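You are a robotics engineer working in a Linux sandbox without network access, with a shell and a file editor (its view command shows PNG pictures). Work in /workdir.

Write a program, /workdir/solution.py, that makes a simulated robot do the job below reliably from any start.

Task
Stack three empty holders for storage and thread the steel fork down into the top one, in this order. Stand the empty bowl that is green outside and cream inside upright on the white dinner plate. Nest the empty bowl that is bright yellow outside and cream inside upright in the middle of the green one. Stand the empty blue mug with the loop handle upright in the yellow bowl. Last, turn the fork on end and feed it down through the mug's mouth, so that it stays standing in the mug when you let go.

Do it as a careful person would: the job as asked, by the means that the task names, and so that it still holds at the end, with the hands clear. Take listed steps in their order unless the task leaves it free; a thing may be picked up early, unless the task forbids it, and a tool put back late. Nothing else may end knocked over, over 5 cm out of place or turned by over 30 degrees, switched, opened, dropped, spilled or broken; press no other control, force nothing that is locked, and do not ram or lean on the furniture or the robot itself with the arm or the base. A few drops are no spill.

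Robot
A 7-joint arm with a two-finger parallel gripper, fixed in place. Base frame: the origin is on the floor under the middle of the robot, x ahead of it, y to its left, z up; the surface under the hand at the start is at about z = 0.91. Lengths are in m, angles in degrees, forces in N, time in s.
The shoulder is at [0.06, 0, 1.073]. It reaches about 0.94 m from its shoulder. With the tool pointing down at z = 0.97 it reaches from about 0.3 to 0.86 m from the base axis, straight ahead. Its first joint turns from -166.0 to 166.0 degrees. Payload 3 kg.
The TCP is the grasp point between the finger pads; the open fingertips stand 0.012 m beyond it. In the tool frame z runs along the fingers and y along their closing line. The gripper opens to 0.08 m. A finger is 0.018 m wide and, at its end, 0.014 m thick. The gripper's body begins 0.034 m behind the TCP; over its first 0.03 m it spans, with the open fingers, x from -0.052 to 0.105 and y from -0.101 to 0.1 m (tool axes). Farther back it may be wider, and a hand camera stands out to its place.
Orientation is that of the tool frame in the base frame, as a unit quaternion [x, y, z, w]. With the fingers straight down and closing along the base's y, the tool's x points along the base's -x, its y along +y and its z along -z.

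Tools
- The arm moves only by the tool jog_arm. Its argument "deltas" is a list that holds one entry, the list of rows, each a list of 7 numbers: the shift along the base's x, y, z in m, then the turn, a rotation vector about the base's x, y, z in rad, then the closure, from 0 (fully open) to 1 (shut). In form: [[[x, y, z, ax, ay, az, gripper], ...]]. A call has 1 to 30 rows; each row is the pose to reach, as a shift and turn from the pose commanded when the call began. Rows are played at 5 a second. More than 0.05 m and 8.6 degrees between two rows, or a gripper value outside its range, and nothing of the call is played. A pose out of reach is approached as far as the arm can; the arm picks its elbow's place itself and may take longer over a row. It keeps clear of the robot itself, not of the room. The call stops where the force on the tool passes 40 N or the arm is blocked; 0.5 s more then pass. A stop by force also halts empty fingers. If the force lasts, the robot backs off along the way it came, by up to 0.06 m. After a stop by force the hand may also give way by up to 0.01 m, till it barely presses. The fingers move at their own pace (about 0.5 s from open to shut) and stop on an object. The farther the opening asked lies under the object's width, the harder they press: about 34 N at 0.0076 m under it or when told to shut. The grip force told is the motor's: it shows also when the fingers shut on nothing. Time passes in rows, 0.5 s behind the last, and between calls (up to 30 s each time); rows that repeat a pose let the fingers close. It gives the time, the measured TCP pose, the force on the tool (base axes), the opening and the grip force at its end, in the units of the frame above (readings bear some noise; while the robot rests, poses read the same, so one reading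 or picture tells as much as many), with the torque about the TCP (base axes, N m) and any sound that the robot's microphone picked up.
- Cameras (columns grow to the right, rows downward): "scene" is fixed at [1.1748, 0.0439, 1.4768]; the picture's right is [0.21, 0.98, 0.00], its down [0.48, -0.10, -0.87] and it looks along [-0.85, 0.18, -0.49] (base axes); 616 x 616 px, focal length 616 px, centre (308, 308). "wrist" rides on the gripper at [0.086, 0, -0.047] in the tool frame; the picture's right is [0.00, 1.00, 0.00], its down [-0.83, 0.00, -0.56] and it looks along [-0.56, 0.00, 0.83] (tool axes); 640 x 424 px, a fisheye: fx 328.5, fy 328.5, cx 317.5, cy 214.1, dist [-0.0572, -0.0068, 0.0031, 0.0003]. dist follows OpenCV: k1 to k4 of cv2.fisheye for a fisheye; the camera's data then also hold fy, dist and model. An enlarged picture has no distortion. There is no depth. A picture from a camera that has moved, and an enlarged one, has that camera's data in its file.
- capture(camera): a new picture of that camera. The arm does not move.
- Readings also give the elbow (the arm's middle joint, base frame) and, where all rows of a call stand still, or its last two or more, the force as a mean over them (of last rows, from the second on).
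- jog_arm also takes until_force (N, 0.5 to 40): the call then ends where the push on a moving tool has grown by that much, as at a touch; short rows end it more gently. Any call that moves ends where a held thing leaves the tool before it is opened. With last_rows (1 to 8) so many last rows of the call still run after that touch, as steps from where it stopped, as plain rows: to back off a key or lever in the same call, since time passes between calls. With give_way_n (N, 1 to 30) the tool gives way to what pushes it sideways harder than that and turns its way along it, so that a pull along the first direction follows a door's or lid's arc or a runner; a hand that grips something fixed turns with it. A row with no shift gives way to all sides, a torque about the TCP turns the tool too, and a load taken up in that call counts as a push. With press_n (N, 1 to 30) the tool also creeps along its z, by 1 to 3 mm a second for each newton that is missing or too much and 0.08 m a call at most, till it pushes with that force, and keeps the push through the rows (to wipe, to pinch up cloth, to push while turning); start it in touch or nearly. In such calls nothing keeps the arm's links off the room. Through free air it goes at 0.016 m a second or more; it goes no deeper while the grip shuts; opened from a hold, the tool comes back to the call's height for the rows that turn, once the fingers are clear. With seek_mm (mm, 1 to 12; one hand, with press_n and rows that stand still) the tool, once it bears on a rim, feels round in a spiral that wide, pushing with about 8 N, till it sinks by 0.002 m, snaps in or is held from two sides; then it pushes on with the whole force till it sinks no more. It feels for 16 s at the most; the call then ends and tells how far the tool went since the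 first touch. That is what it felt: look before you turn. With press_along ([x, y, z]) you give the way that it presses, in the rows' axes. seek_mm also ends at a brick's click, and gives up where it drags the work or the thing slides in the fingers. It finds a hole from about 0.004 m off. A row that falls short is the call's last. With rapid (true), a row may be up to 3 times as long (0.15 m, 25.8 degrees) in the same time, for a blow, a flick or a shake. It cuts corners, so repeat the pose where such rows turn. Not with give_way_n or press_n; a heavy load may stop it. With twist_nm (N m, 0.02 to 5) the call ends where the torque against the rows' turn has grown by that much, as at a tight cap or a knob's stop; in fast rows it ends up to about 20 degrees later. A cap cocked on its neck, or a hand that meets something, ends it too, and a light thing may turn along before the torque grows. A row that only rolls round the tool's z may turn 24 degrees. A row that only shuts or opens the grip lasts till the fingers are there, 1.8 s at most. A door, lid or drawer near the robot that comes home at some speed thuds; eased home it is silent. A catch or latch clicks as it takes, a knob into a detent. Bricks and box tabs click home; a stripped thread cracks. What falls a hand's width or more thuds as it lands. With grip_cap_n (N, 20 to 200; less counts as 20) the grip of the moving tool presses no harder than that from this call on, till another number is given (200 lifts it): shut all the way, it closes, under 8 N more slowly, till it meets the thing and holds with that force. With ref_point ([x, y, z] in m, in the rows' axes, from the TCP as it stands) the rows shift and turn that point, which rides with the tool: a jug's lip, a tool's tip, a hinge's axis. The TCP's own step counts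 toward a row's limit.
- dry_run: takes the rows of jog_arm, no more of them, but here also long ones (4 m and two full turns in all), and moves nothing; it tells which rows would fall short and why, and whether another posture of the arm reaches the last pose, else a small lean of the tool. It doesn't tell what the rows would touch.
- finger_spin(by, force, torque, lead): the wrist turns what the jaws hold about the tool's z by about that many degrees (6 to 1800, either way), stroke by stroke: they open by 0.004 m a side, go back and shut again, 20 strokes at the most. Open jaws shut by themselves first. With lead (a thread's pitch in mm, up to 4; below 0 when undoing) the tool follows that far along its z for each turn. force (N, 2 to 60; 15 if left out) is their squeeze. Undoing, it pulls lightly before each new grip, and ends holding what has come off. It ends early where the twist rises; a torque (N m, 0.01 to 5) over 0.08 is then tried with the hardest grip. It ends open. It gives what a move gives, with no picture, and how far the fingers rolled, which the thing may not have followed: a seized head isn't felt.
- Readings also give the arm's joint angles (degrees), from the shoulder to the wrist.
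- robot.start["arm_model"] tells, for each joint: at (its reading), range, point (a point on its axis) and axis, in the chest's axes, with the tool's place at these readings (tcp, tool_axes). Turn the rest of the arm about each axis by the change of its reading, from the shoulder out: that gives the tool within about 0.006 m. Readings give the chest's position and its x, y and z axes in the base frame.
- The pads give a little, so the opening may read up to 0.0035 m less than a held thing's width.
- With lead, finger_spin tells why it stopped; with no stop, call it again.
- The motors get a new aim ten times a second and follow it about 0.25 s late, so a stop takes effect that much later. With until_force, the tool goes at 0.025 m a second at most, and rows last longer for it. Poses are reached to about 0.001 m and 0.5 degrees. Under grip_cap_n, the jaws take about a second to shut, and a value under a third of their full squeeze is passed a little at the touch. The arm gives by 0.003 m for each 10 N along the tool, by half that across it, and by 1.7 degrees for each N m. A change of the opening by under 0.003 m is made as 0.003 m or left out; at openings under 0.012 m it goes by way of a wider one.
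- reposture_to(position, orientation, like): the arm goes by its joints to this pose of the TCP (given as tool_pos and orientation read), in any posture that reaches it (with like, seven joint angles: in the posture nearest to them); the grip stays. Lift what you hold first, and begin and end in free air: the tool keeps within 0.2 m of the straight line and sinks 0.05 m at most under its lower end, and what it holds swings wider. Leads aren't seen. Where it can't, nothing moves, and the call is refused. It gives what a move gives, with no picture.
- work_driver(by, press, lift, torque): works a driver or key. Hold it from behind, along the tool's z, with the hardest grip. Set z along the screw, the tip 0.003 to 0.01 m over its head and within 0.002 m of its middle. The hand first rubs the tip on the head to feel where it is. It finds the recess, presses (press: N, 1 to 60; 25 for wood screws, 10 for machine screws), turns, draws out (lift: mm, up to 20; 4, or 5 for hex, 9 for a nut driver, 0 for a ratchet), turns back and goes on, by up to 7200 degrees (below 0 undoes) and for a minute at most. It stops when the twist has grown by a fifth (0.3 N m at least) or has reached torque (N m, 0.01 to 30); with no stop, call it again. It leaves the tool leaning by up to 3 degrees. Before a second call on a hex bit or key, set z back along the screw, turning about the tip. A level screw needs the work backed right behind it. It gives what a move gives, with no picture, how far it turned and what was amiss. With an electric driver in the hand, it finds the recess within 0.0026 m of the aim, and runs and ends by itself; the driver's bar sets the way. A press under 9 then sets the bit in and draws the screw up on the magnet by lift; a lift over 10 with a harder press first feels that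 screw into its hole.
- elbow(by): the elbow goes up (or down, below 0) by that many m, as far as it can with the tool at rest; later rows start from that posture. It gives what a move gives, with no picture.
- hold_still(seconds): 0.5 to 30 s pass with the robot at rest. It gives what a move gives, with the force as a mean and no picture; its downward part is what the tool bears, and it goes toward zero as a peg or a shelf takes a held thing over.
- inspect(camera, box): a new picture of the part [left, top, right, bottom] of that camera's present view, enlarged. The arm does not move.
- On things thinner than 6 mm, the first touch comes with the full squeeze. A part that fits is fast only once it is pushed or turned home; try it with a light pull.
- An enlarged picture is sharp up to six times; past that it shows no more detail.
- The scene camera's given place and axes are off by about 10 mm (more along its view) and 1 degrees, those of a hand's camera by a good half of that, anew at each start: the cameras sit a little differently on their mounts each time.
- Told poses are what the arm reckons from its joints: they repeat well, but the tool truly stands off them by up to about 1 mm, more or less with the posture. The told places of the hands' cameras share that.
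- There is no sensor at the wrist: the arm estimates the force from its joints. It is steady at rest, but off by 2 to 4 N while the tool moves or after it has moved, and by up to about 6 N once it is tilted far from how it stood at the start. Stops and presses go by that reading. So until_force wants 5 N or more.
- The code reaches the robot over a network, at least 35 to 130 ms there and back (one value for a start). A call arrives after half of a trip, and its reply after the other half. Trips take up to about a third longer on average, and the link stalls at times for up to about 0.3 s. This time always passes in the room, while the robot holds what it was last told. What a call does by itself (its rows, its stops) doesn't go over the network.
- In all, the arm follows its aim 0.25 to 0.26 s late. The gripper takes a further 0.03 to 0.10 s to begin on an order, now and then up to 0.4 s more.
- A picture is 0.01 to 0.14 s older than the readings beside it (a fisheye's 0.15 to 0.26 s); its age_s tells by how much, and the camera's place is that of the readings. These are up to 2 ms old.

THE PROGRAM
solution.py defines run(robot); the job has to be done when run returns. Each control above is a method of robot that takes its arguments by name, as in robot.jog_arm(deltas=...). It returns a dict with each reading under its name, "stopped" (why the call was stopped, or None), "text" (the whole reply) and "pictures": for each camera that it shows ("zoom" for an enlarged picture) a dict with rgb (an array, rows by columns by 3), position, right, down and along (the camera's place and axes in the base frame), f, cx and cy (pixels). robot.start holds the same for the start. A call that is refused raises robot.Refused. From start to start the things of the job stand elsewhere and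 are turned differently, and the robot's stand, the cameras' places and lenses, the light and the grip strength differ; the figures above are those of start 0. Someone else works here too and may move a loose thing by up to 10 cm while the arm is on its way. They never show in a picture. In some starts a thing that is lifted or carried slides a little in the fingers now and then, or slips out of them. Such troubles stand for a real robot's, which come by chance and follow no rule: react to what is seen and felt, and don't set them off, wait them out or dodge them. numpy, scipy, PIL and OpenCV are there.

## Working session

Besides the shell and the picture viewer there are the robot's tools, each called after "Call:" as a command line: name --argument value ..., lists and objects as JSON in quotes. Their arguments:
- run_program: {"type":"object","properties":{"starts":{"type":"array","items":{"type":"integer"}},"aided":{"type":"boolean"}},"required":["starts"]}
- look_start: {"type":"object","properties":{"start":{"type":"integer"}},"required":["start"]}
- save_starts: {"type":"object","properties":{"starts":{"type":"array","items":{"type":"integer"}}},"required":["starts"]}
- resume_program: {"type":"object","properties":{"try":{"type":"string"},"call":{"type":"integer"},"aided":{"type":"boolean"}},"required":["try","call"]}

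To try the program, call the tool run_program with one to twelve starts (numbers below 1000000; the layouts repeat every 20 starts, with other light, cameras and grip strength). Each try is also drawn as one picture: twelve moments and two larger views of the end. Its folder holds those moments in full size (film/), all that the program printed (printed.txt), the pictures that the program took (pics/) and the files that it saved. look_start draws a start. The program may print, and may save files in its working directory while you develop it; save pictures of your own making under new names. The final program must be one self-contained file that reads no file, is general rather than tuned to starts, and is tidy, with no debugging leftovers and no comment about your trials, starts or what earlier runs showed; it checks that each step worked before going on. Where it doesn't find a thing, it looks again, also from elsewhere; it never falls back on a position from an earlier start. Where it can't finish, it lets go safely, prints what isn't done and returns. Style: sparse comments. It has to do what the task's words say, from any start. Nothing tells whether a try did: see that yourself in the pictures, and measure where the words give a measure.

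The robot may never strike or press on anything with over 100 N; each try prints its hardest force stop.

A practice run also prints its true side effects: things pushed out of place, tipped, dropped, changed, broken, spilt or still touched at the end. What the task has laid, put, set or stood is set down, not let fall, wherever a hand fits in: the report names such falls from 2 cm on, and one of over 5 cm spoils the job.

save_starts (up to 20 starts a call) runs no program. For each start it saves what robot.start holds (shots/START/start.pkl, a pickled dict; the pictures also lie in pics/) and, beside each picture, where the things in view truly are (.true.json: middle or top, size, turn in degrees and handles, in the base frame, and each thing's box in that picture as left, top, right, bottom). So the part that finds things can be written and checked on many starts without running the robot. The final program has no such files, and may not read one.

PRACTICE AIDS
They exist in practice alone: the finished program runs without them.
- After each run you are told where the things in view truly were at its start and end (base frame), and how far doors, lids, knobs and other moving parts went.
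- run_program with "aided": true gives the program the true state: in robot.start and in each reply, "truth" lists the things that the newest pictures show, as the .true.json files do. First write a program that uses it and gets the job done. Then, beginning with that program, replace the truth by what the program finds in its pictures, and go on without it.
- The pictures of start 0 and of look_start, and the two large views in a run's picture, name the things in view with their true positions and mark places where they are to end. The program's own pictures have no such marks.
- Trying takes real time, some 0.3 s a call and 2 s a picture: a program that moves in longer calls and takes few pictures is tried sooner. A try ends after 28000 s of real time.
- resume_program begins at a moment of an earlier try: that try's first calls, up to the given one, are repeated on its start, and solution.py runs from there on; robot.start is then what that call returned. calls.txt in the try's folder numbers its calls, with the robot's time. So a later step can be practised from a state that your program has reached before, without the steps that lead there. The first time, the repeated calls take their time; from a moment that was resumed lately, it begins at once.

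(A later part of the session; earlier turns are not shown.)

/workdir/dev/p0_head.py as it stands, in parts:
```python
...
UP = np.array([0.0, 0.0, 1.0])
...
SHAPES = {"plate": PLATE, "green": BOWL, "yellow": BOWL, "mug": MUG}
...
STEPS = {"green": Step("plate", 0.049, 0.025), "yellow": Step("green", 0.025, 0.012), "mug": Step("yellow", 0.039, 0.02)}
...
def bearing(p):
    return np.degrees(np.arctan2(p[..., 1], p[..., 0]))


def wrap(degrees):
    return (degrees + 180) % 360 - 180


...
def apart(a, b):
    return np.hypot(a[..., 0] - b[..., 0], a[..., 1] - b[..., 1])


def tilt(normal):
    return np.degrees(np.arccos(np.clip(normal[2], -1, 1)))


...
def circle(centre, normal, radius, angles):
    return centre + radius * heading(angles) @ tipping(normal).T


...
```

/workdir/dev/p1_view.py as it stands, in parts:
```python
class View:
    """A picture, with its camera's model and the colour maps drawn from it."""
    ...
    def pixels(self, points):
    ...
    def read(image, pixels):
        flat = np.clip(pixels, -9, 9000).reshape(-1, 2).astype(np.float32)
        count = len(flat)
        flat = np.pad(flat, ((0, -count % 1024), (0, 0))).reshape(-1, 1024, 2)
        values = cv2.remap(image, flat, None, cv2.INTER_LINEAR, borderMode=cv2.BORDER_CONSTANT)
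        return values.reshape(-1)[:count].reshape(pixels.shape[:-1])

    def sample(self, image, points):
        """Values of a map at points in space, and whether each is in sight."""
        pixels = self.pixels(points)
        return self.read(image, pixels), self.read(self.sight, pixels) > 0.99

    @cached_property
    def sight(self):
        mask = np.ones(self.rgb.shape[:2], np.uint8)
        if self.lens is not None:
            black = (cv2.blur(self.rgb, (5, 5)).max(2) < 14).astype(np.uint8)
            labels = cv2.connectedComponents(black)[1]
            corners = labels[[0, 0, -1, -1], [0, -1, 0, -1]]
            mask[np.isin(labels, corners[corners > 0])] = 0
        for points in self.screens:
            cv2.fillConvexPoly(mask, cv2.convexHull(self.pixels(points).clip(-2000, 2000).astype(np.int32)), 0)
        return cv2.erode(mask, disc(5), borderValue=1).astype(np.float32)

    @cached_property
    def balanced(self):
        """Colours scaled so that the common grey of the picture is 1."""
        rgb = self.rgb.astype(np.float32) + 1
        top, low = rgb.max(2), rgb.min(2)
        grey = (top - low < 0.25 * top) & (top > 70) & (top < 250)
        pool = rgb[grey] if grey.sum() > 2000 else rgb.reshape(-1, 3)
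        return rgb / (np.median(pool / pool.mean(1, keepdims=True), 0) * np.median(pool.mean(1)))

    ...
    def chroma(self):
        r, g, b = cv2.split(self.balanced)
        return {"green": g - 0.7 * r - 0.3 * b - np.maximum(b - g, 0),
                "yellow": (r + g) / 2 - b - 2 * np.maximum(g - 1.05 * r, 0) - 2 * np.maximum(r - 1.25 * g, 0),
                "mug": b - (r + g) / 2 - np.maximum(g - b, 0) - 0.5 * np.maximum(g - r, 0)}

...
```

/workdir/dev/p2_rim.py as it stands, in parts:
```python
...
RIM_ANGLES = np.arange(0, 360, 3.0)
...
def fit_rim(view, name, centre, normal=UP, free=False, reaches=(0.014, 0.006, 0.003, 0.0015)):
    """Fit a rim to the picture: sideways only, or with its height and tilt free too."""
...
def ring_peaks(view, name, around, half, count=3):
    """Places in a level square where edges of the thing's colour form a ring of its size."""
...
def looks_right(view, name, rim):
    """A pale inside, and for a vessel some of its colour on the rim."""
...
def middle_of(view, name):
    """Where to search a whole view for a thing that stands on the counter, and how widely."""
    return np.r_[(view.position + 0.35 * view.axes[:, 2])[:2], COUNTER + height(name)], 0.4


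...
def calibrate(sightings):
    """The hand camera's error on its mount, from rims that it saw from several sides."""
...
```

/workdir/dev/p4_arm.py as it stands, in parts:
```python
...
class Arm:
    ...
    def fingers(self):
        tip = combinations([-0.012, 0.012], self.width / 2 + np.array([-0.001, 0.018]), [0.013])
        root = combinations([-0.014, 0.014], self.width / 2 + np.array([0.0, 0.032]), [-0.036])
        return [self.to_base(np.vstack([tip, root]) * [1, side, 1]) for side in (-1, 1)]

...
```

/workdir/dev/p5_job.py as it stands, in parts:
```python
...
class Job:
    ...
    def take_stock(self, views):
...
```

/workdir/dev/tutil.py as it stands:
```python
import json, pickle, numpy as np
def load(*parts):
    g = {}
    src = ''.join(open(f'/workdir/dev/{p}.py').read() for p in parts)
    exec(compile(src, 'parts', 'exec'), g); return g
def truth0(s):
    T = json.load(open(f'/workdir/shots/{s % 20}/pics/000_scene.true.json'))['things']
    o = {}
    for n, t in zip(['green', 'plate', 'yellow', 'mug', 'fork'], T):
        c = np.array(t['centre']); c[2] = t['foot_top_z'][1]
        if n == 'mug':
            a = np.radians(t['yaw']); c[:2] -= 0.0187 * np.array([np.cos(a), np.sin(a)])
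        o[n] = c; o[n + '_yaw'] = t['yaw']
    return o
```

Call:
run_program --starts '[1,2,3,4,5,6,7,8,9,10,11,12]' --aided true

```text
start 1: the program ran to its end; ended at 32 s after 13 calls; force stops 0; side effects: none; picture: runs/013_start1/film.png
truly, at the start (base frame, m): cereal bowl middle [0.44, 0.571, 0.944], turned 137.0 degrees; dinner plate middle [0.564, 0.359, 0.922], turned -45.0 degrees; cereal bowl middle [0.708, 0.125, 0.944], turned 137.0 degrees; mug middle [0.254, 0.524, 0.957], turned -10.0 degrees; fork middle [0.166, 0.721, 0.921], turned 26.0 degrees
truly, at the end (base frame, m): cereal bowl middle [0.44, 0.571, 0.944], turned 137.0 degrees; dinner plate middle [0.564, 0.359, 0.922], turned -45.0 degrees; cereal bowl middle [0.708, 0.125, 0.944], turned 137.0 degrees; mug middle [0.254, 0.524, 0.957], turned -10.0 degrees; fork middle [0.166, 0.721, 0.921], turned 26.0 degrees
cpu 1

start 2: the program ran to its end; ended at 30 s after 16 calls; force stops 0; side effects: none; picture: runs/013_start2/film.png
truly, at the start (base frame, m): cereal bowl middle [0.361, 0.632, 0.944], turned -133.0 degrees; dinner plate middle [0.457, 0.303, 0.922], turned -43.0 degrees; cereal bowl middle [0.627, 0.097, 0.944], turned 4.0 degrees; mug middle [0.18, 0.545, 0.957], turned 133.0 degrees; fork middle [0.173, 0.774, 0.921], turned -32.0 degrees
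truly, at the end (base frame, m): cereal bowl middle [0.361, 0.632, 0.944], turned -133.0 degrees; dinner plate middle [0.457, 0.303, 0.922], turned -43.0 degrees; cereal bowl middle [0.627, 0.097, 0.944], turned 4.0 degrees; mug middle [0.18, 0.545, 0.957], turned 133.0 degrees; fork middle [0.173, 0.774, 0.921], turned -32.0 degrees
cpu 1

start 3: the program ran to its end; ended at 27 s after 13 calls; force stops 0; side effects: none; picture: runs/013_start3/film.png
truly, at the start (base frame, m): cereal bowl middle [0.661, 0.168, 0.944], turned 21.0 degrees; dinner plate middle [0.552, -0.095, 0.922], turned -90.0 degrees; cereal bowl middle [0.502, -0.359, 0.944], turned -23.0 degrees; mug middle [0.452, 0.135, 0.957], turned 45.0 degrees; fork middle [0.437, 0.369, 0.921], turned -114.0 degrees
truly, at the end (base frame, m): cereal bowl middle [0.661, 0.168, 0.944], turned 21.0 degrees; dinner plate middle [0.552, -0.095, 0.922], turned -90.0 degrees; cereal bowl middle [0.502, -0.359, 0.944], turned -23.0 degrees; mug middle [0.452, 0.135, 0.957], turned 45.0 degrees; fork middle [0.437, 0.369, 0.921], turned -114.0 degrees; cheese bowl middle [0.75, 0.36, 0.946], turned -90.0 degrees
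cpu 1

start 4: the program ran to its end; ended at 30 s after 13 calls; force stops 0; side effects: none; picture: runs/013_start4/film.png
truly, at the start (base frame, m): cereal bowl middle [0.39, 0.546, 0.944], turned -132.0 degrees; dinner plate middle [0.493, 0.288, 0.922], turned -45.0 degrees; cereal bowl middle [0.622, 0.079, 0.944], turned 137.0 degrees; mug middle [0.205, 0.427, 0.957], turned 91.0 degrees; fork middle [0.059, 0.607, 0.921], turned -107.0 degrees
truly, at the end (base frame, m): cereal bowl middle [0.39, 0.546, 0.944], turned -132.0 degrees; dinner plate middle [0.493, 0.288, 0.922], turned -45.0 degrees; cereal bowl middle [0.622, 0.079, 0.944], turned 137.0 degrees; mug middle [0.205, 0.427, 0.957], turned 91.0 degrees; fork middle [0.059, 0.607, 0.921], turned -107.0 degrees; cheese bowl middle [0.311, 0.75, 0.946], turned -45.0 degrees
cpu 1

start 5: the program ran to its end; ended at 29 s after 13 calls; force stops 0; side effects: none; picture: runs/013_start5/film.png
truly, at the start (base frame, m): cereal bowl middle [0.363, 0.602, 0.944], turned 147.0 degrees; dinner plate middle [0.474, 0.342, 0.922], turned -146.0 degrees; cereal bowl middle [0.653, 0.166, 0.944], turned -137.0 degrees; mug middle [0.232, 0.513, 0.957], turned -60.0 degrees; fork middle [0.141, 0.675, 0.921], turned -173.0 degrees
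truly, at the end (base frame, m): cereal bowl middle [0.363, 0.602, 0.944], turned 147.0 degrees; dinner plate middle [0.474, 0.342, 0.922], turned -146.0 degrees; cereal bowl middle [0.653, 0.166, 0.944], turned -137.0 degrees; mug middle [0.232, 0.513, 0.957], turned -60.0 degrees; fork middle [0.141, 0.675, 0.921], turned -173.0 degrees
cpu 1

start 6: the program ran to its end; ended at 31 s after 13 calls; force stops 0; side effects: none; picture: runs/013_start6/film.png
truly, at the start (base frame, m): cereal bowl middle [0.316, 0.568, 0.944], turned -80.0 degrees; dinner plate middle [0.526, 0.354, 0.922], turned -44.0 degrees; cereal bowl middle [0.605, 0.068, 0.944], turned 141.0 degrees; mug middle [0.188, 0.409, 0.957], turned 28.0 degrees; fork middle [0.157, 0.597, 0.921], turned -134.0 degrees
truly, at the end (base frame, m): cereal bowl middle [0.316, 0.568, 0.944], turned -80.0 degrees; dinner plate middle [0.526, 0.354, 0.922], turned -44.0 degrees; cereal bowl middle [0.605, 0.068, 0.944], turned 141.0 degrees; mug middle [0.188, 0.409, 0.957], turned 28.0 degrees; fork middle [0.157, 0.597, 0.921], turned -134.0 degrees; cheese bowl middle [0.276, 0.785, 0.946], turned -45.0 degrees
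cpu 1

start 7: the program ran to its end; ended at 28 s after 13 calls; force stops 0; side effects: none; picture: runs/013_start7/film.png
truly, at the start (base frame, m): cereal bowl middle [0.412, 0.53, 0.944], turned -49.0 degrees; dinner plate middle [0.528, 0.252, 0.922], turned -45.0 degrees; cereal bowl middle [0.658, 0.017, 0.944], turned -48.0 degrees; mug middle [0.304, 0.382, 0.957], turned -88.0 degrees; fork middle [0.139, 0.507, 0.921], turned 60.0 degrees
truly, at the end (base frame, m): cereal bowl middle [0.412, 0.53, 0.944], turned -49.0 degrees; dinner plate middle [0.528, 0.252, 0.922], turned -45.0 degrees; cereal bowl middle [0.658, 0.017, 0.944], turned -48.0 degrees; mug middle [0.304, 0.382, 0.957], turned -88.0 degrees; fork middle [0.139, 0.507, 0.921], turned 60.0 degrees; cheese bowl middle [0.346, 0.714, 0.946], turned -45.0 degrees
cpu 1

start 8: the program ran to its end; ended at 28 s after 13 calls; force stops 0; side effects: none; picture: runs/013_start8/film.png
truly, at the start (base frame, m): cereal bowl middle [0.403, 0.448, 0.944], turned 133.0 degrees; dinner plate middle [0.528, 0.252, 0.922], turned -45.0 degrees; cereal bowl middle [0.698, 0.071, 0.944], turned 45.0 degrees; mug middle [0.26, 0.357, 0.957], turned -85.0 degrees; fork middle [0.098, 0.515, 0.921], turned 105.0 degrees
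truly, at the end (base frame, m): cereal bowl middle [0.403, 0.448, 0.944], turned 133.0 degrees; dinner plate middle [0.528, 0.252, 0.922], turned -45.0 degrees; cereal bowl middle [0.698, 0.071, 0.944], turned 45.0 degrees; mug middle [0.26, 0.357, 0.957], turned -85.0 degrees; fork middle [0.098, 0.515, 0.921], turned 105.0 degrees; cheese bowl middle [0.346, 0.714, 0.946], turned -45.0 degrees
cpu 1

start 9: the program ran to its end; ended at 28 s after 13 calls; force stops 0; side effects: none; picture: runs/013_start9/film.png
truly, at the start (base frame, m): cereal bowl middle [0.385, 0.561, 0.944], turned 143.0 degrees; dinner plate middle [0.554, 0.387, 0.922], turned -140.0 degrees; cereal bowl middle [0.691, 0.159, 0.944], turned -45.0 degrees; mug middle [0.217, 0.46, 0.957], turned 96.0 degrees; fork middle [0.188, 0.74, 0.921], turned -34.0 degrees
truly, at the end (base frame, m): cereal bowl middle [0.385, 0.561, 0.944], turned 143.0 degrees; dinner plate middle [0.554, 0.387, 0.922], turned -140.0 degrees; cereal bowl middle [0.691, 0.159, 0.944], turned -45.0 degrees; mug middle [0.217, 0.46, 0.957], turned 96.0 degrees; fork middle [0.188, 0.74, 0.921], turned -34.0 degrees; cheese bowl middle [0.346, 0.785, 0.946], turned -45.0 degrees
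cpu 1

start 10: the program ran to its end; ended at 30 s after 13 calls; force stops 0; side effects: none; picture: runs/013_start10/film.png
truly, at the start (base frame, m): cereal bowl middle [0.41, 0.543, 0.944], turned 144.0 degrees; dinner plate middle [0.539, 0.265, 0.922], turned 136.0 degrees; cereal bowl middle [0.72, 0.068, 0.944], turned 8.0 degrees; mug middle [0.248, 0.412, 0.957], turned -148.0 degrees; fork middle [0.128, 0.565, 0.921], turned 29.0 degrees
truly, at the end (base frame, m): cereal bowl middle [0.41, 0.543, 0.944], turned 144.0 degrees; dinner plate middle [0.539, 0.265, 0.922], turned 136.0 degrees; cereal bowl middle [0.72, 0.068, 0.944], turned 8.0 degrees; mug middle [0.248, 0.412, 0.957], turned -148.0 degrees; fork middle [0.128, 0.565, 0.921], turned 29.0 degrees; cheese bowl middle [0.346, 0.785, 0.946], turned -45.0 degrees
cpu 1

start 11: the program ran to its end; ended at 28 s after 13 calls; force stops 0; side effects: none; picture: runs/013_start11/film.png
truly, at the start (base frame, m): cereal bowl middle [0.306, 0.54, 0.944], turned 49.0 degrees; dinner plate middle [0.458, 0.323, 0.922], turned -45.0 degrees; cereal bowl middle [0.612, 0.007, 0.944], turned 44.0 degrees; mug middle [0.203, 0.399, 0.957], turned -168.0 degrees; fork middle [0.073, 0.609, 0.921], turned 32.0 degrees
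truly, at the end (base frame, m): cereal bowl middle [0.306, 0.54, 0.944], turned 49.0 degrees; dinner plate middle [0.458, 0.323, 0.922], turned -45.0 degrees; cereal bowl middle [0.612, 0.007, 0.944], turned 44.0 degrees; mug middle [0.203, 0.399, 0.957], turned -168.0 degrees; fork middle [0.073, 0.609, 0.921], turned 32.0 degrees; cheese bowl middle [0.276, 0.785, 0.946], turned -45.0 degrees
cpu 1

start 12: the program ran to its end; ended at 29 s after 13 calls; force stops 0; side effects: none; picture: runs/013_start12/film.png
truly, at the start (base frame, m): cereal bowl middle [0.407, 0.494, 0.944], turned -52.0 degrees; dinner plate middle [0.528, 0.252, 0.922], turned -45.0 degrees; cereal bowl middle [0.694, -0.022, 0.944], turned -87.0 degrees; mug middle [0.26, 0.357, 0.957], turned 19.0 degrees; fork middle [0.158, 0.472, 0.921], turned 60.0 degrees
truly, at the end (base frame, m): cereal bowl middle [0.407, 0.494, 0.944], turned -52.0 degrees; dinner plate middle [0.528, 0.252, 0.922], turned -45.0 degrees; cereal bowl middle [0.694, -0.022, 0.944], turned -87.0 degrees; mug middle [0.26, 0.357, 0.957], turned 19.0 degrees; fork middle [0.158, 0.472, 0.921], turned 60.0 degrees; cheese bowl middle [0.346, 0.714, 0.946], turned -45.0 degrees
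cpu 1
```

```bash
cd /workdir && cat >> dev/tutil.py <<'E'
ALL = ('p0_head', 'p1_view', 'p2_rim', 'p3_fork', 'p4_arm', 'p5_job')
class FakeRobot:
    def __init__(s, k): s.start = pickle.load(open(f'/workdir/shots/{k % 20}/start.pkl', 'rb'))
def set_arm(G, arm, x):
    arm.pose = x['pose']; arm.position = x['pose'][:3]; arm.axes = G['axes_of'](x['pose']); arm.width = x['w']
def view_of(G, arm, x, mount=None):
    set_arm(G, arm, x); return G['View'](x['pic'], x['mount'] if mount is None else mount, arm.fingers())
def start_of(f): return int(f.split('start')[1].split('/')[0])
E
cat > dev/t7.py <<'E'
import sys, glob, time; sys.path.insert(0, 'dev')
from tutil import *
G = load(*ALL); globals().update(G)
for f in sorted(sum((glob.glob(f'runs/{p}/log.pkl') for p in sys.argv[1:]), []), key=start_of):
    s = start_of(f); T = truth0(s); L = [x for x in pickle.load(open(f, 'rb')) if 'sweep' in x['by'] and 'seek' not in x['by'] and 'seek_fork' not in x['by']]
    j = Job(FakeRobot(s)); V = [view_of(G, j.arm, x, np.zeros(6)) for x in L]
    t0 = time.time(); j.take_stock(V)
    out = f'{s:3d} {len(V)} m {np.round(j.mount[:3] * 1000)} {np.round(np.degrees(j.mount[3:]), 1)}'
    for n in SHAPES:
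        r = j.rims.get(n); out += f' | {n[0]} ' + ('none' if r is None else f'{r.support:.2f} {apart(r.centre, T[n]) * 1000:.1f} {(r.centre - T[n])[2] * 1000:.0f}')
    out += f' h {wrap(bearing(j.handle) - T["mug_yaw"]):.0f}'
    k = j.fork; out += ' fork ' + ('none' if k is None else f'{k.score:.2f} {apart(k.origin, T["fork"]) * 1000:.0f} {wrap(bearing(k.axes[:, 0]) - T["fork_yaw"]):.0f}')
    print(out, f'{time.time() - t0:.0f}s', flush=True)
E
python dev/t7.py '012_*' '013_*'
```

```text
  0 6 m [-0.  1. -9.] [-0.2 -0.7 -0. ] | p 1.00 0.2 0 | g 0.65 0.5 0 | y 0.73 0.3 0 | m 1.00 1.1 0 h 2 fork 0.80 4 -3 22s
  1 6 m [-2.  1.  3.] [-0.4  0.5 -0.4] | p 1.00 1.3 0 | g 0.68 0.1 0 | y 0.64 1.6 0 | m 1.00 17.0 -16 h -6 fork 0.77 5 -2 22s
  2 8 m [10. -2.  3.] [-0.   0.1  0. ] | p 1.00 1.6 0 | g 0.70 3.5 0 | y 0.82 3.4 -8 | m 1.00 6.0 -12 h -13 fork 0.77 9 0 27s
  3 6 m [ 1.  1. -8.] [-0.  -0.3 -0.2] | p 1.00 1.8 0 | g 0.74 4.5 -8 | y 0.64 3.5 0 | m 1.00 4.4 -9 h -1 fork 0.85 1 2 23s
  4 6 m [1. 2. 9.] [ 0.2  0.  -0.4] | p 1.00 0.8 0 | g 0.72 7.1 -9 | y none | m 1.00 1.6 0 h 1 fork 0.77 8 -1 23s
  5 6 m [-1.  1. -8.] [-0.3  0.3 -0.3] | p 1.00 1.1 0 | g 0.73 1.5 0 | y 0.63 0.5 0 | m 1.00 13.9 -15 h 4 fork 0.85 7 1 23s
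  6 6 m [-5.  4. -8.] [-0.3  0.  -0.3] | p 1.00 0.5 0 | g 0.80 0.4 0 | y 0.50 1.4 0 | m 1.00 0.7 0 h 0 fork 0.89 8 -2 22s
  7 6 m [-6. -9. -3.] [ 0.5  0.2 -0.4] | p 1.00 1.3 3 | g 0.80 1.0 0 | y 0.53 1.3 0 | m 0.93 0.2 0 h 0 fork 0.74 9 0 22s
  8 6 m [2. 6. 2.] [ 0.   0.1 -0.4] | p 1.00 2.3 0 | g 0.99 2.1 -7 | y 0.59 3.2 0 | m 1.00 9.2 -11 h -3 fork 0.74 11 3 22s
  9 6 m [-0.  0.  5.] [0.3 0.1 0.5] | p 1.00 0.5 0 | g 0.74 1.3 0 | y 0.72 1.1 0 | m 1.00 9.1 -11 h 4 fork 0.78 4 -2 21s
 10 6 m [ 0. -5. -6.] [-0.3 -0.3  0.5] | p 1.00 0.9 0 | g 0.53 0.4 0 | y 0.54 1.4 0 | m 0.97 11.4 -18 h -12 fork 0.75 500 -13 21s
 11 6 m [ 3. -2.  9.] [-0.1 -0.1 -0.4] | p 1.00 0.3 0 | g 0.47 1.6 0 | y 0.62 1.7 0 | m 1.00 7.7 -12 h 4 fork 0.69 5 0 22s
 12 6 m [-2.  4.  2.] [0.  0.1 0.4] | p 1.00 0.4 0 | g 0.67 0.9 0 | y 0.80 0.9 0 | m 1.00 1.2 0 h -3 fork 0.74 4 0 23s
```

```bash
cd /workdir && cat > dev/t8.py <<'E'
import sys, glob, time; sys.path.insert(0, 'dev')
from tutil import *
G = load(*ALL); globals().update(G)
M = {0:[0,1,-9,-.2,-.7,0],1:[-2,1,3,-.4,.5,-.4],4:[1,2,9,.2,0,-.4],7:[-6,-9,-3,.5,.2,-.4],10:[0,-5,-6,-.3,-.3,.5],11:[3,-2,9,-.1,-.1,-.4]}
crops = []
for s in (4, 10, 7):
    f = glob.glob(f'runs/013_start{s}/log.pkl')[0]; T = truth0(s); L = pickle.load(open(f, 'rb')); m = np.r_[np.array(M[s][:3]) / 1000, np.radians(M[s][3:])]
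    j = Job(FakeRobot(s)); V = [view_of(G, j.arm, x, m) for x in L]
    for n in ('green', 'yellow', 'mug'):
        out = f'{s} {n:6s}'; row = []
        for v in V:
            px = v.pixels(T[n])
            if v.read(v.sight, px[None])[0] < 0.5 or np.linalg.norm(v.position - T[n]) > 0.6: continue
            pk = ring_peaks(v, n, *middle_of(v, n)); d = [apart(p, T[n]) for p in pk]
            k = int(np.argmin(d)) if d and min(d) < 0.01 else '-'
            r = fit_rim(v, n, T[n], reaches=(0.008, 0.004, 0.002, 0.0015)); r5 = fit_rim(v, n, T[n], free=True, reaches=(0.008, 0.004, 0.002, 0.0015))
            out += f' | pk {k} ' + (f'{r.support:.2f} {r5.support:.2f} dz {(r5.centre - T[n])[2] * 1000:.0f} {int(looks_right(v, n, r))}' if r and r5 else 'none')
            if s == 4 and len(row) < 4:
                h = 75 if n != 'mug' else 50
                M2 = np.array([[200 / h, 0, 200 - px[0] * 200 / h], [0, 200 / h, 200 - px[1] * 200 / h]])
                im = cv2.warpAffine(v.rgb, M2, (400, 400), flags=cv2.INTER_CUBIC)
                if r:
                    for p in v.pixels(circle(r.centre, r.normal, SHAPES[n].seam, RIM_ANGLES[::3])): cv2.circle(im, tuple((M2 @ np.r_[p, 1]).round().astype(int).tolist()), 1, (255, 0, 0), -1)
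                row.append(im)
        print(out)
        if s == 4: crops.append(np.hstack(row + [np.zeros((400, 400, 3), np.uint8)] * (4 - len(row))))
cv2.imwrite('/tmp/a.png', np.vstack(crops)[..., ::-1])
E
python dev/t8.py
```

```text
4 green  | pk 0 0.45 0.62 dz -12 1 | pk 1 0.59 0.62 dz -6 1 | pk 0 0.79 0.81 dz -5 0 | pk 0 0.57 0.72 dz -9 1
4 yellow | pk 0 0.74 0.79 dz -2 0 | pk 0 1.00 1.00 dz -2 0 | pk - 0.53 0.59 dz -8 1
4 mug    | pk 0 0.96 1.00 dz -7 1 | pk 0 1.00 1.00 dz -0 1 | pk - 0.90 0.99 dz -8 1 | pk 1 0.80 0.99 dz -16 1
10 green  | pk - 0.42 0.54 dz -10 1 | pk 2 0.43 0.53 dz -11 1 | pk 0 0.53 0.67 dz -8 1 | pk 0 0.64 0.80 dz -7 0
10 yellow | pk 0 0.54 0.68 dz -7 1 | pk 0 0.53 0.60 dz -6 1 | pk 0 0.87 1.00 dz -4 0 | pk 2 0.49 0.63 dz -12 1
10 mug    | pk 0 0.68 0.97 dz -17 1 | pk 0 0.89 0.98 dz -11 1 | pk 0 0.76 0.82 dz -15 1 | pk 0 0.81 0.93 dz -12 1
7 green  | pk - 0.68 0.69 dz -4 1 | pk 2 0.50 0.60 dz -10 1 | pk 0 0.80 0.80 dz -4 1 | pk 0 0.68 0.93 dz -6 0
7 yellow | pk - 0.49 0.49 dz 1 1 | pk 0 0.53 0.53 dz -0 1 | pk 0 0.95 0.95 dz -3 0 | pk - 0.45 0.53 dz -9 1
7 mug    | pk 0 0.93 0.96 dz -3 1 | pk 0 0.77 0.99 dz -13 1 | pk 2 0.79 0.90 dz -13 1 | pk 0 0.65 0.95 dz -22 1
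```

View /tmp/a.png

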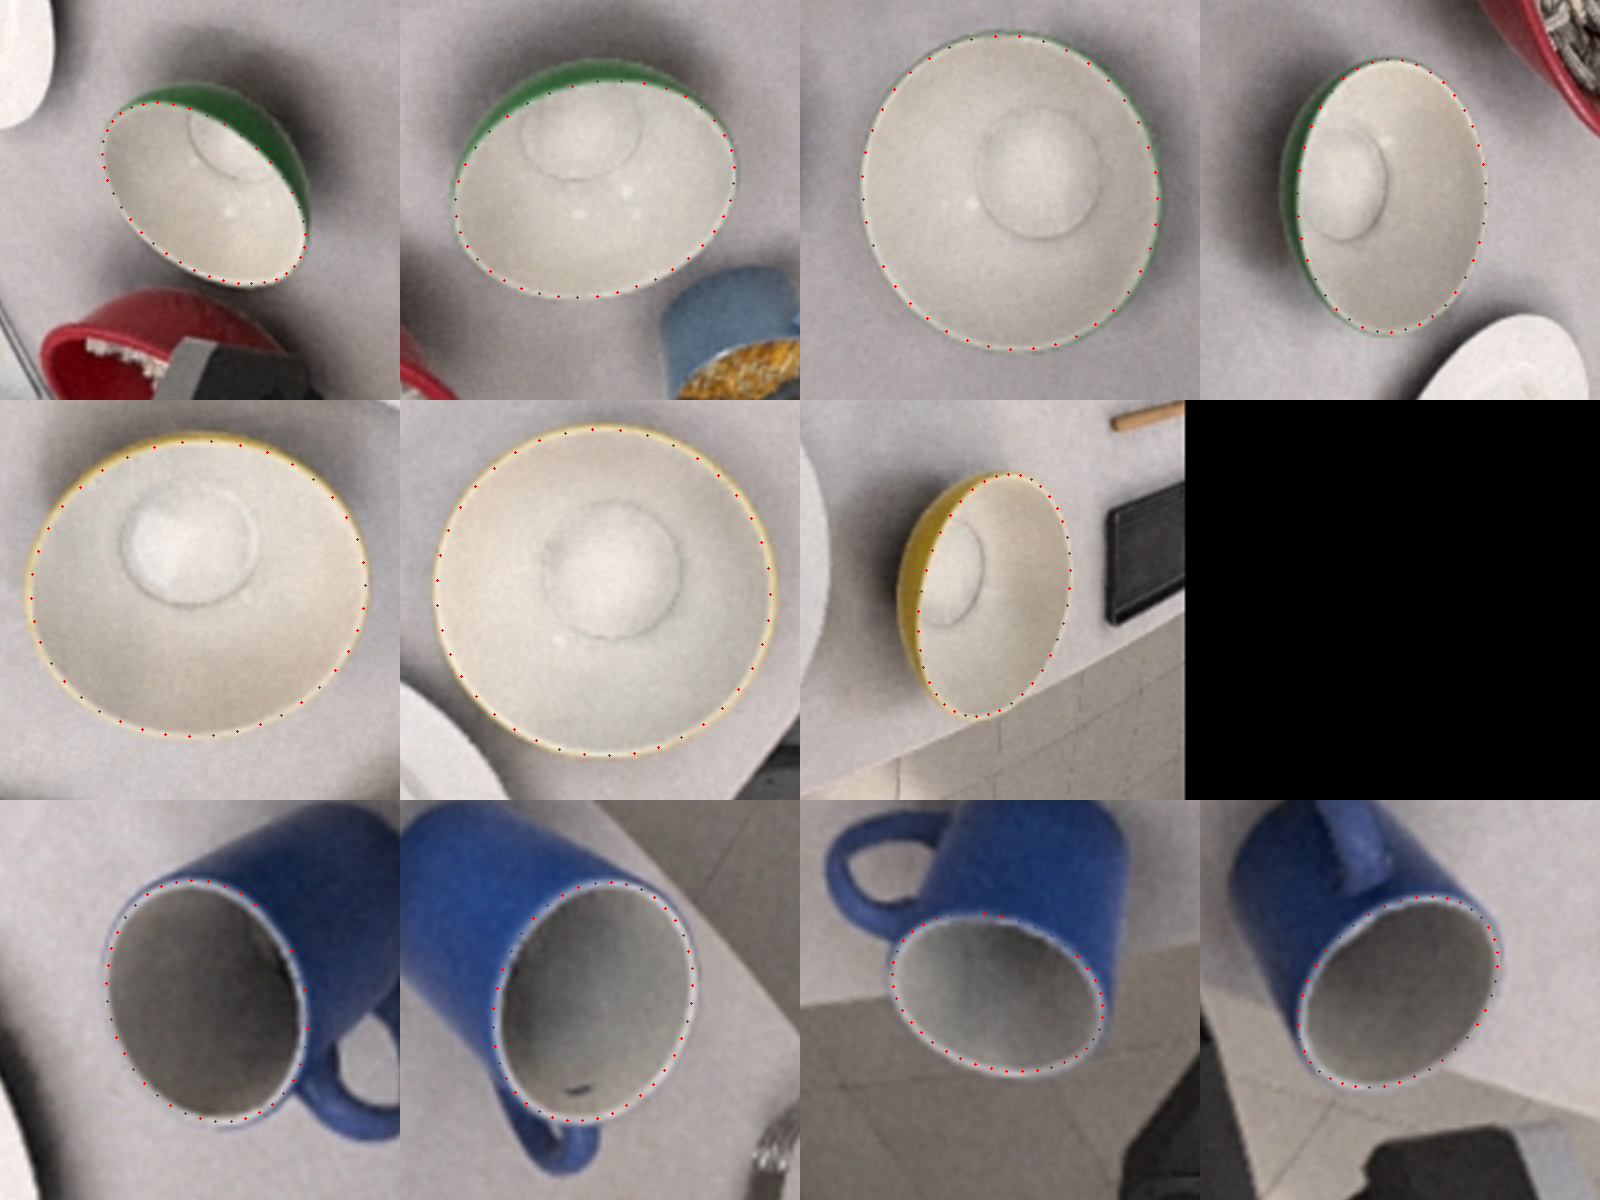

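```bash
cd /workdir && cat > dev/t9.py <<'E'
import sys, glob, time, os; sys.path.insert(0, 'dev')
from tutil import *
G = load(*ALL); globals().update(G)
if not os.path.exists('dev/mounts2.pkl'):
    M = {}
    for f in glob.glob('runs/01[23]_*/log.pkl'):
        s = start_of(f); T = truth0(s); j = Job(FakeRobot(s)); V = [view_of(G, j.arm, x, np.zeros(6)) for x in pickle.load(open(f, 'rb'))[:6]]
        for it in range(2):
            S = [(v, n, r) for v in V for n in SHAPES if np.linalg.norm(v.position - T[n]) < 0.6 and (r := fit_rim(v, n, T[n], free=it == 0)) and r.support > 0.45]
            M[s] = calibrate(S)
    pickle.dump(M, open('dev/mounts2.pkl', 'wb'))
M = pickle.load(open('dev/mounts2.pkl', 'rb'))
views = []
for f in glob.glob('runs/013_*/log.pkl'):
    s = start_of(f); j = Job(FakeRobot(s)); views += [(s, view_of(G, j.arm, x, M[s])) for x in pickle.load(open(f, 'rb'))]
for f in glob.glob('runs/011_*/shots.pkl'):
    s = start_of(f); j = Job(FakeRobot(s))
    for x in pickle.load(open(f, 'rb'))[4:]:
        j.arm.position, j.arm.axes, j.arm.width = x['p'], x['R'], x['w']; views.append((s, View(x['pic'], M[s], j.arm.fingers())))
for wl in (0, 0.12, 0.25):
    R = {}
    for s, v in views:
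        T = truth0(s); top = v.balanced.max(2) + 0.4
        v.rising = {n: c / top - wl * v.light for n, c in v.chroma.items()}
        for n in STEPS:
            d = np.linalg.norm(v.position - T[n])
            if d > 0.55 or v.read(v.sight, v.pixels(circle(T[n], UP, 0.05, RIM_ANGLES))).mean() < 0.8: continue
            r = fit_rim(v, n, T[n], reaches=(0.008, 0.004, 0.002, 0.0015)); r5 = fit_rim(v, n, T[n], free=True, reaches=(0.008, 0.004, 0.002, 0.0015))
            if r and r5: R.setdefault((n, d < 0.28), []).append((r.support, r5.support - r.support, (r5.centre - T[n])[2] * 1000, apart(r.centre, T[n]) * 1000, tilt(r5.normal)))
    for k in sorted(R):
        a = np.array(R[k]); print(wl, k, len(a), 'sup/gain/dz/e/tilt', *[np.round(np.percentile(a[:, i], [5, 50, 95]), 2 if i < 2 else 1) for i in range(5)])
E
python dev/t9.py
```

```text
0 ('green', np.False_) 56 sup/gain/dz/e/tilt [0.43 0.63 0.84] [0.   0.07 0.17] [-10.4  -6.1  -0.5] [0.3 1.1 2.7] [0.2 1.  2.4]
0 ('green', np.True_) 12 sup/gain/dz/e/tilt [0.65 0.72 0.79] [-0.    0.01  0.05] [-1.5  0.3  1.2] [0.3 0.9 1.7] [0.3 0.6 0.8]
0 ('mug', np.False_) 39 sup/gain/dz/e/tilt [0.63 0.88 1.  ] [0.   0.08 0.33] [-18.   -8.8  -3. ] [0.5 1.3 2.4] [0.3 1.7 3. ]
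0 ('mug', np.True_) 14 sup/gain/dz/e/tilt [0.67 0.93 1.  ] [0.   0.02 0.22] [-1.6  0.8  3.6] [0.5 1.3 2.2] [0.1 1.1 1.6]
0 ('yellow', np.False_) 44 sup/gain/dz/e/tilt [0.49 0.65 1.  ] [-0.01  0.01  0.14] [-11.   -5.   -0.8] [0.5 1.3 2.7] [0.4 1.5 2.9]
0 ('yellow', np.True_) 8 sup/gain/dz/e/tilt [0.67 0.8  0.9 ] [-0.01  0.    0.08] [-0.4  0.   0.8] [0.8 1.2 2.8] [0.2 0.6 0.8]
0.12 ('green', np.False_) 56 sup/gain/dz/e/tilt [0.59 0.79 1.  ] [-0.01  0.01  0.16] [-4.9 -2.2  1.1] [0.5 1.3 2.8] [0.7 1.4 2.6]
0.12 ('green', np.True_) 12 sup/gain/dz/e/tilt [0.55 0.74 0.89] [0.01 0.2  0.42] [-0.1  1.   1.9] [0.3 0.9 1.7] [0.3 0.8 1. ]
0.12 ('mug', np.False_) 39 sup/gain/dz/e/tilt [0.78 0.94 1.  ] [-0.01  0.01  0.13] [-9.3 -1.5  3.2] [0.4 1.2 2.3] [0.8 2.1 4.4]
0.12 ('mug', np.True_) 14 sup/gain/dz/e/tilt [0.56 0.91 1.  ] [0.   0.08 0.31] [0.1 1.8 4.2] [0.6 1.3 1.9] [0.5 0.8 1.4]
0.12 ('yellow', np.False_) 44 sup/gain/dz/e/tilt [0.51 0.68 1.  ] [-0.01  0.    0.08] [-7.1 -3.1  0. ] [0.5 1.2 2.7] [0.4 1.9 3.7]
0.12 ('yellow', np.True_) 8 sup/gain/dz/e/tilt [0.63 0.7  0.72] [-0.01  0.    0.13] [-0.1  0.3  1. ] [0.8 1.2 2.8] [0.4 0.6 0.9]
0.25 ('green', np.False_) 56 sup/gain/dz/e/tilt [0.6  0.83 1.  ] [-0.01  0.01  0.24] [-2.9 -0.8  1.8] [0.5 1.2 2.8] [0.8 1.4 2.4]
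0.25 ('green', np.True_) 12 sup/gain/dz/e/tilt [0.51 0.71 0.91] [0.09 0.27 0.49] [0.2 1.1 2.1] [0.3 0.9 1.7] [0.3 0.9 1. ]
0.25 ('mug', np.False_) 39 sup/gain/dz/e/tilt [0.6  0.82 1.  ] [-0.03  0.07  0.24] [-4.   1.1  5.4] [0.3 1.1 2.5] [1.2 2.7 4.5]
0.25 ('mug', np.True_) 14 sup/gain/dz/e/tilt [0.52 0.82 0.99] [0.01 0.16 0.38] [0.6 2.1 4.5] [0.6 1.3 2. ] [0.3 1.  1.5]
0.25 ('yellow', np.False_) 44 sup/gain/dz/e/tilt [0.51 0.7  1.  ] [-0.01  0.    0.13] [-5.2 -1.5  1.6] [0.5 1.1 2.6] [0.5 2.1 3.6]
0.25 ('yellow', np.True_) 8 sup/gain/dz/e/tilt [0.6  0.67 0.69] [0.   0.02 0.18] [0.1 0.5 1.3] [0.8 1.3 2.9] [0.4 0.7 1.1]
```

```bash
cd /workdir && python - <<'E'
s = open('dev/p1_view.py').read()
a = s.index('    @cached_property\n    def rising'); b = s.index('    @cached_property\n    def slope')
s = s[:a] + '''    @cached_property
    def hue(self):
        """For each thing, how far a pixel leans towards its colour."""
        top = self.balanced.max(2) + 0.4
        return {name: chroma / top for name, chroma in self.chroma.items()}

    @cached_property
    def rising(self):
        """For each thing, a map that steps up outwards across its rim."""
        return {"plate": -0.6 * self.light, **{name: hue - 0.12 * self.light for name, hue in self.hue.items()}}

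''' + s[b:]
open('dev/p1_view.py', 'w').write(s)
E
cat > dev/t10.py <<'E'
exec(open('dev/t9.py').read().split('for wl in')[0])
R = {}
for s, v in views[::2]:
    T = truth0(s)
    for n in SHAPES:
        for p in ring_peaks(v, n, *middle_of(v, n), count=4):
            r = fit_rim(v, n, p, free=True, reaches=(0.008, 0.004, 0.002, 0.0015))
            if not r or r.support < 0.45: continue
            ok = apart(r.centre, T[n]) < 0.015
            viv, seen = v.sample(v.vivid, np.vstack([circle(r.centre, r.normal, k * SHAPES[n].seam, RIM_ANGLES) for k in (0.85, 0.6, 0.3)]))
            lines = r.edges.pixels[:, None] + np.r_[-4, np.arange(0, 4.0)][:, None] * r.edges.normals[:, None]
            b = {}
            for m in v.hue:
                h = v.read(v.hue[m], lines); b[m] = np.percentile(h[:, 1:].max(1) - np.maximum(h[:, 0], 0), 75)
            own = b.get(n, 0); other = max(x for m, x in b.items() if m != n)
            row = (r.support, len(r.edges.angles), own, own - other, np.percentile(viv[seen], 70) if seen.any() else 1, (r.centre[2] - T[n][2]) * 1000, tilt(r.normal))
            R.setdefault((n, bool(ok)), []).append(row)
            if not ok and (n == 'plate' or own > 0.025) and row[4] < 0.3: print('false', s, n, np.round(row, 2), np.round(r.centre, 2), [m for m in SHAPES if apart(T[m], r.centre) < 0.03])
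for k in sorted(R):
    a = np.array(R[k]); print(k, len(a), *[np.round(np.percentile(a[:, i], [0, 10, 50, 100]), 2) for i in range(5)])
E
python dev/t10.py | cut -c1-200 | tail -50
```

```text
false 6 plate [ 0.49 24.    0.   -0.    0.06 -1.54 15.46] [0.06 0.26 0.93] []
false 6 plate [ 4.90e-01  3.30e+01  0.00e+00 -1.00e-02  4.00e-02  5.26e+01  9.75e+00] [0.51 0.33 0.99] ['plate']
false 9 plate [ 0.48 31.    0.   -0.    0.05 18.33  5.84] [-0.15  0.53  0.95] []
false 9 green [ 6.50e-01  7.80e+01  5.00e-02 -2.70e-01  6.00e-02 -1.81e+00  1.06e+00] [0.69 0.16 0.98] ['yellow']
false 2 yellow [5.400e-01 6.500e+01 5.000e-02 6.000e-02 2.800e-01 1.696e+01 1.299e+01] [0.22 0.78 0.99] []
false 2 green [ 6.20e-01  7.40e+01  4.00e-02 -4.00e-01  1.00e-01 -2.27e+00  1.70e+00] [0.63 0.1  0.98] ['yellow']
false 2 green [ 9.10e-01  1.09e+02  3.00e-02 -3.70e-01  1.00e-01 -3.40e+00  1.29e+00] [0.63 0.1  0.97] ['yellow']
false 5 plate [ 5.100e-01  3.800e+01  0.000e+00 -1.000e-02  6.000e-02 -1.128e+01
  3.780e+00] [-0.2   0.55  0.92] []
false 5 plate [ 5.00e-01  3.40e+01  0.00e+00 -1.00e-02  6.00e-02  4.00e-02  1.41e+00] [-0.21  0.53  0.94] []
false 5 plate [ 4.500e-01  3.700e+01  0.000e+00 -2.000e-02  4.000e-02 -2.093e+01
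  5.820e+00] [ 0.28 -0.23  0.91] []
false 1 plate [ 4.60e-01  3.20e+01  0.00e+00 -1.00e-02  5.00e-02 -2.09e+00  7.65e+00] [-0.14  0.56  0.93] []
false 1 plate [ 4.500e-01  2.900e+01  0.000e+00 -1.000e-02  4.000e-02 -1.343e+01
  7.600e+00] [0.14 0.26 0.92] []
false 1 green [6.900e-01 5.500e+01 2.600e-01 2.500e-01 5.000e-02 2.111e+01 3.970e+00] [0.42 0.56 1.  ] ['green']
false 3 plate [ 5.00e-01  3.90e+01  0.00e+00 -3.00e-02  3.00e-02  9.52e+00  8.17e+00] [0.78 0.34 0.94] []
false 3 plate [ 5.00e-01  3.10e+01  0.00e+00 -1.00e-02  2.80e-01 -2.47e+00  5.27e+00] [0.81 0.27 0.93] []
false 3 plate [ 4.80e-01  2.50e+01  0.00e+00 -1.00e-02  7.00e-02  3.93e+01  9.31e+00] [0.23 0.14 0.97] []
false 3 yellow [  0.48  40.     0.13   0.1    0.08 -13.62  10.64] [ 0.87 -0.27  0.96] []
false 3 mug [4.900e-01 2.600e+01 6.000e-02 6.000e-02 5.000e-02 7.716e+01 1.669e+01] [ 0.6  -0.3   1.08] []
false 8 yellow [ 0.83 45.    0.06  0.06  0.06 17.42 45.14] [0.39 0.45 1.  ] ['green']
false 8 yellow [ 0.53 28.    0.06  0.05  0.06 33.18 19.78] [0.36 0.43 1.01] []
false 6 plate [ 5.200e-01  3.000e+01  0.000e+00 -1.000e-02  8.000e-02  1.245e+01
  4.050e+00] [0.84 0.32 0.95] []
false 6 green [ 8.20e-01  9.90e+01  3.00e-02 -2.80e-01  7.00e-02  2.08e+00  1.19e+00] [0.61 0.07 0.98] ['yellow']
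false 6 green [ 0.73 35.    0.06  0.09  0.21  1.02  2.38] [0.9  0.15 0.98] []
false 7 yellow [6.500e-01 3.100e+01 3.000e-02 4.000e-02 6.000e-02 2.886e+01 4.361e+01] [0.39 0.53 1.01] ['green']
false 7 yellow [4.60e-01 5.50e+01 5.00e-02 8.00e-02 2.50e-01 5.50e-01 7.45e+00] [0.62 0.59 0.98] []
false 1 plate [ 4.900e-01  4.200e+01  0.000e+00 -2.200e-01  7.000e-02 -7.076e+01
  1.627e+01] [0.62 0.59 0.86] []
false 1 yellow [ 5.200e-01  4.800e+01  3.000e-02  2.000e-02  7.000e-02 -2.944e+01
  1.726e+01] [0.46 0.58 0.95] ['green']
false 1 plate [ 4.700e-01  2.300e+01  0.000e+00 -1.000e-02  7.000e-02  7.897e+01
  1.654e+01] [0.13 0.37 1.01] []
false 1 plate [ 0.48 52.    0.   -0.15  0.07 -8.59 12.06] [0.72 0.06 0.93] []
false 1 green [ 5.80e-01  7.00e+01  3.00e-02 -3.10e-01  7.00e-02  3.61e+00  3.79e+00] [0.71 0.13 0.98] ['yellow']
false 4 plate [ 5.2000e-01  4.4000e+01  0.0000e+00 -4.0000e-02  8.0000e-02 -1.4614e+02
  1.4550e+01] [0.66 0.59 0.79] []
false 4 yellow [ 0.54 36.    0.14  0.1   0.08 -2.57  6.4 ] [0.82 0.38 0.98] []
false 0 yellow [6.300e-01 4.400e+01 3.000e-02 2.000e-02 3.000e-02 3.365e+01 8.690e+00] [0.38 0.36 1.01] []
false 0 mug [5.800e-01 3.900e+01 2.700e-01 2.600e-01 3.000e-02 4.041e+01 1.046e+01] [0.28 0.37 1.05] []
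('green', False) 128 [0.45 0.47 0.6  1.  ] [ 24.   32.7  55.  109. ] [-0.03 -0.02  0.    0.26] [-0.4  -0.27 -0.05  0.25] [0.02 0.04 0.1  0.64]
('green', True) 43 [0.61 0.69 0.91 1.  ] [ 33.   64.4  93.  120. ] [0.06 0.08 0.18 0.26] [0.06 0.07 0.19 0.36] [0.03 0.04 0.05 0.07]
('mug', False) 185 [0.45 0.52 0.73 1.  ] [ 26.  48.  77. 119.] [-0.3  -0.15  0.01  0.27] [-0.3  -0.18 -0.01  0.26] [0.01 0.07 0.55 0.65]
('mug', True) 36 [0.77 0.89 0.99 1.  ] [ 53.   73.5 112.5 120. ] [0.2  0.22 0.26 0.29] [0.2  0.23 0.27 0.35] [0.03 0.03 0.04 0.06]
('plate', False) 20 [0.45 0.45 0.49 0.52] [23.  24.9 33.5 52. ] [0. 0. 0. 0.] [-0.22 -0.05 -0.01 -0.  ] [0.03 0.04 0.06 0.28]
('plate', True) 70 [0.57 0.85 1.   1.  ] [ 30.   55.5  91.5 120. ] [0. 0. 0. 0.] [-0.04 -0.03 -0.01  0.01] [0.01 0.02 0.04 0.07]
('yellow', False) 137 [0.45 0.48 0.58 0.98] [28. 36. 55. 86.] [-0.02 -0.01  0.04  0.22] [-0.11 -0.04  0.04  0.22] [0.02 0.05 0.45 0.73]
('yellow', True) 24 [0.52 0.6  0.71 0.98] [ 63.   72.3  85.5 118. ] [0.13 0.22 0.33 0.44] [0.11 0.2  0.3  0.4 ] [0.02 0.04 0.07 0.1 ]
```

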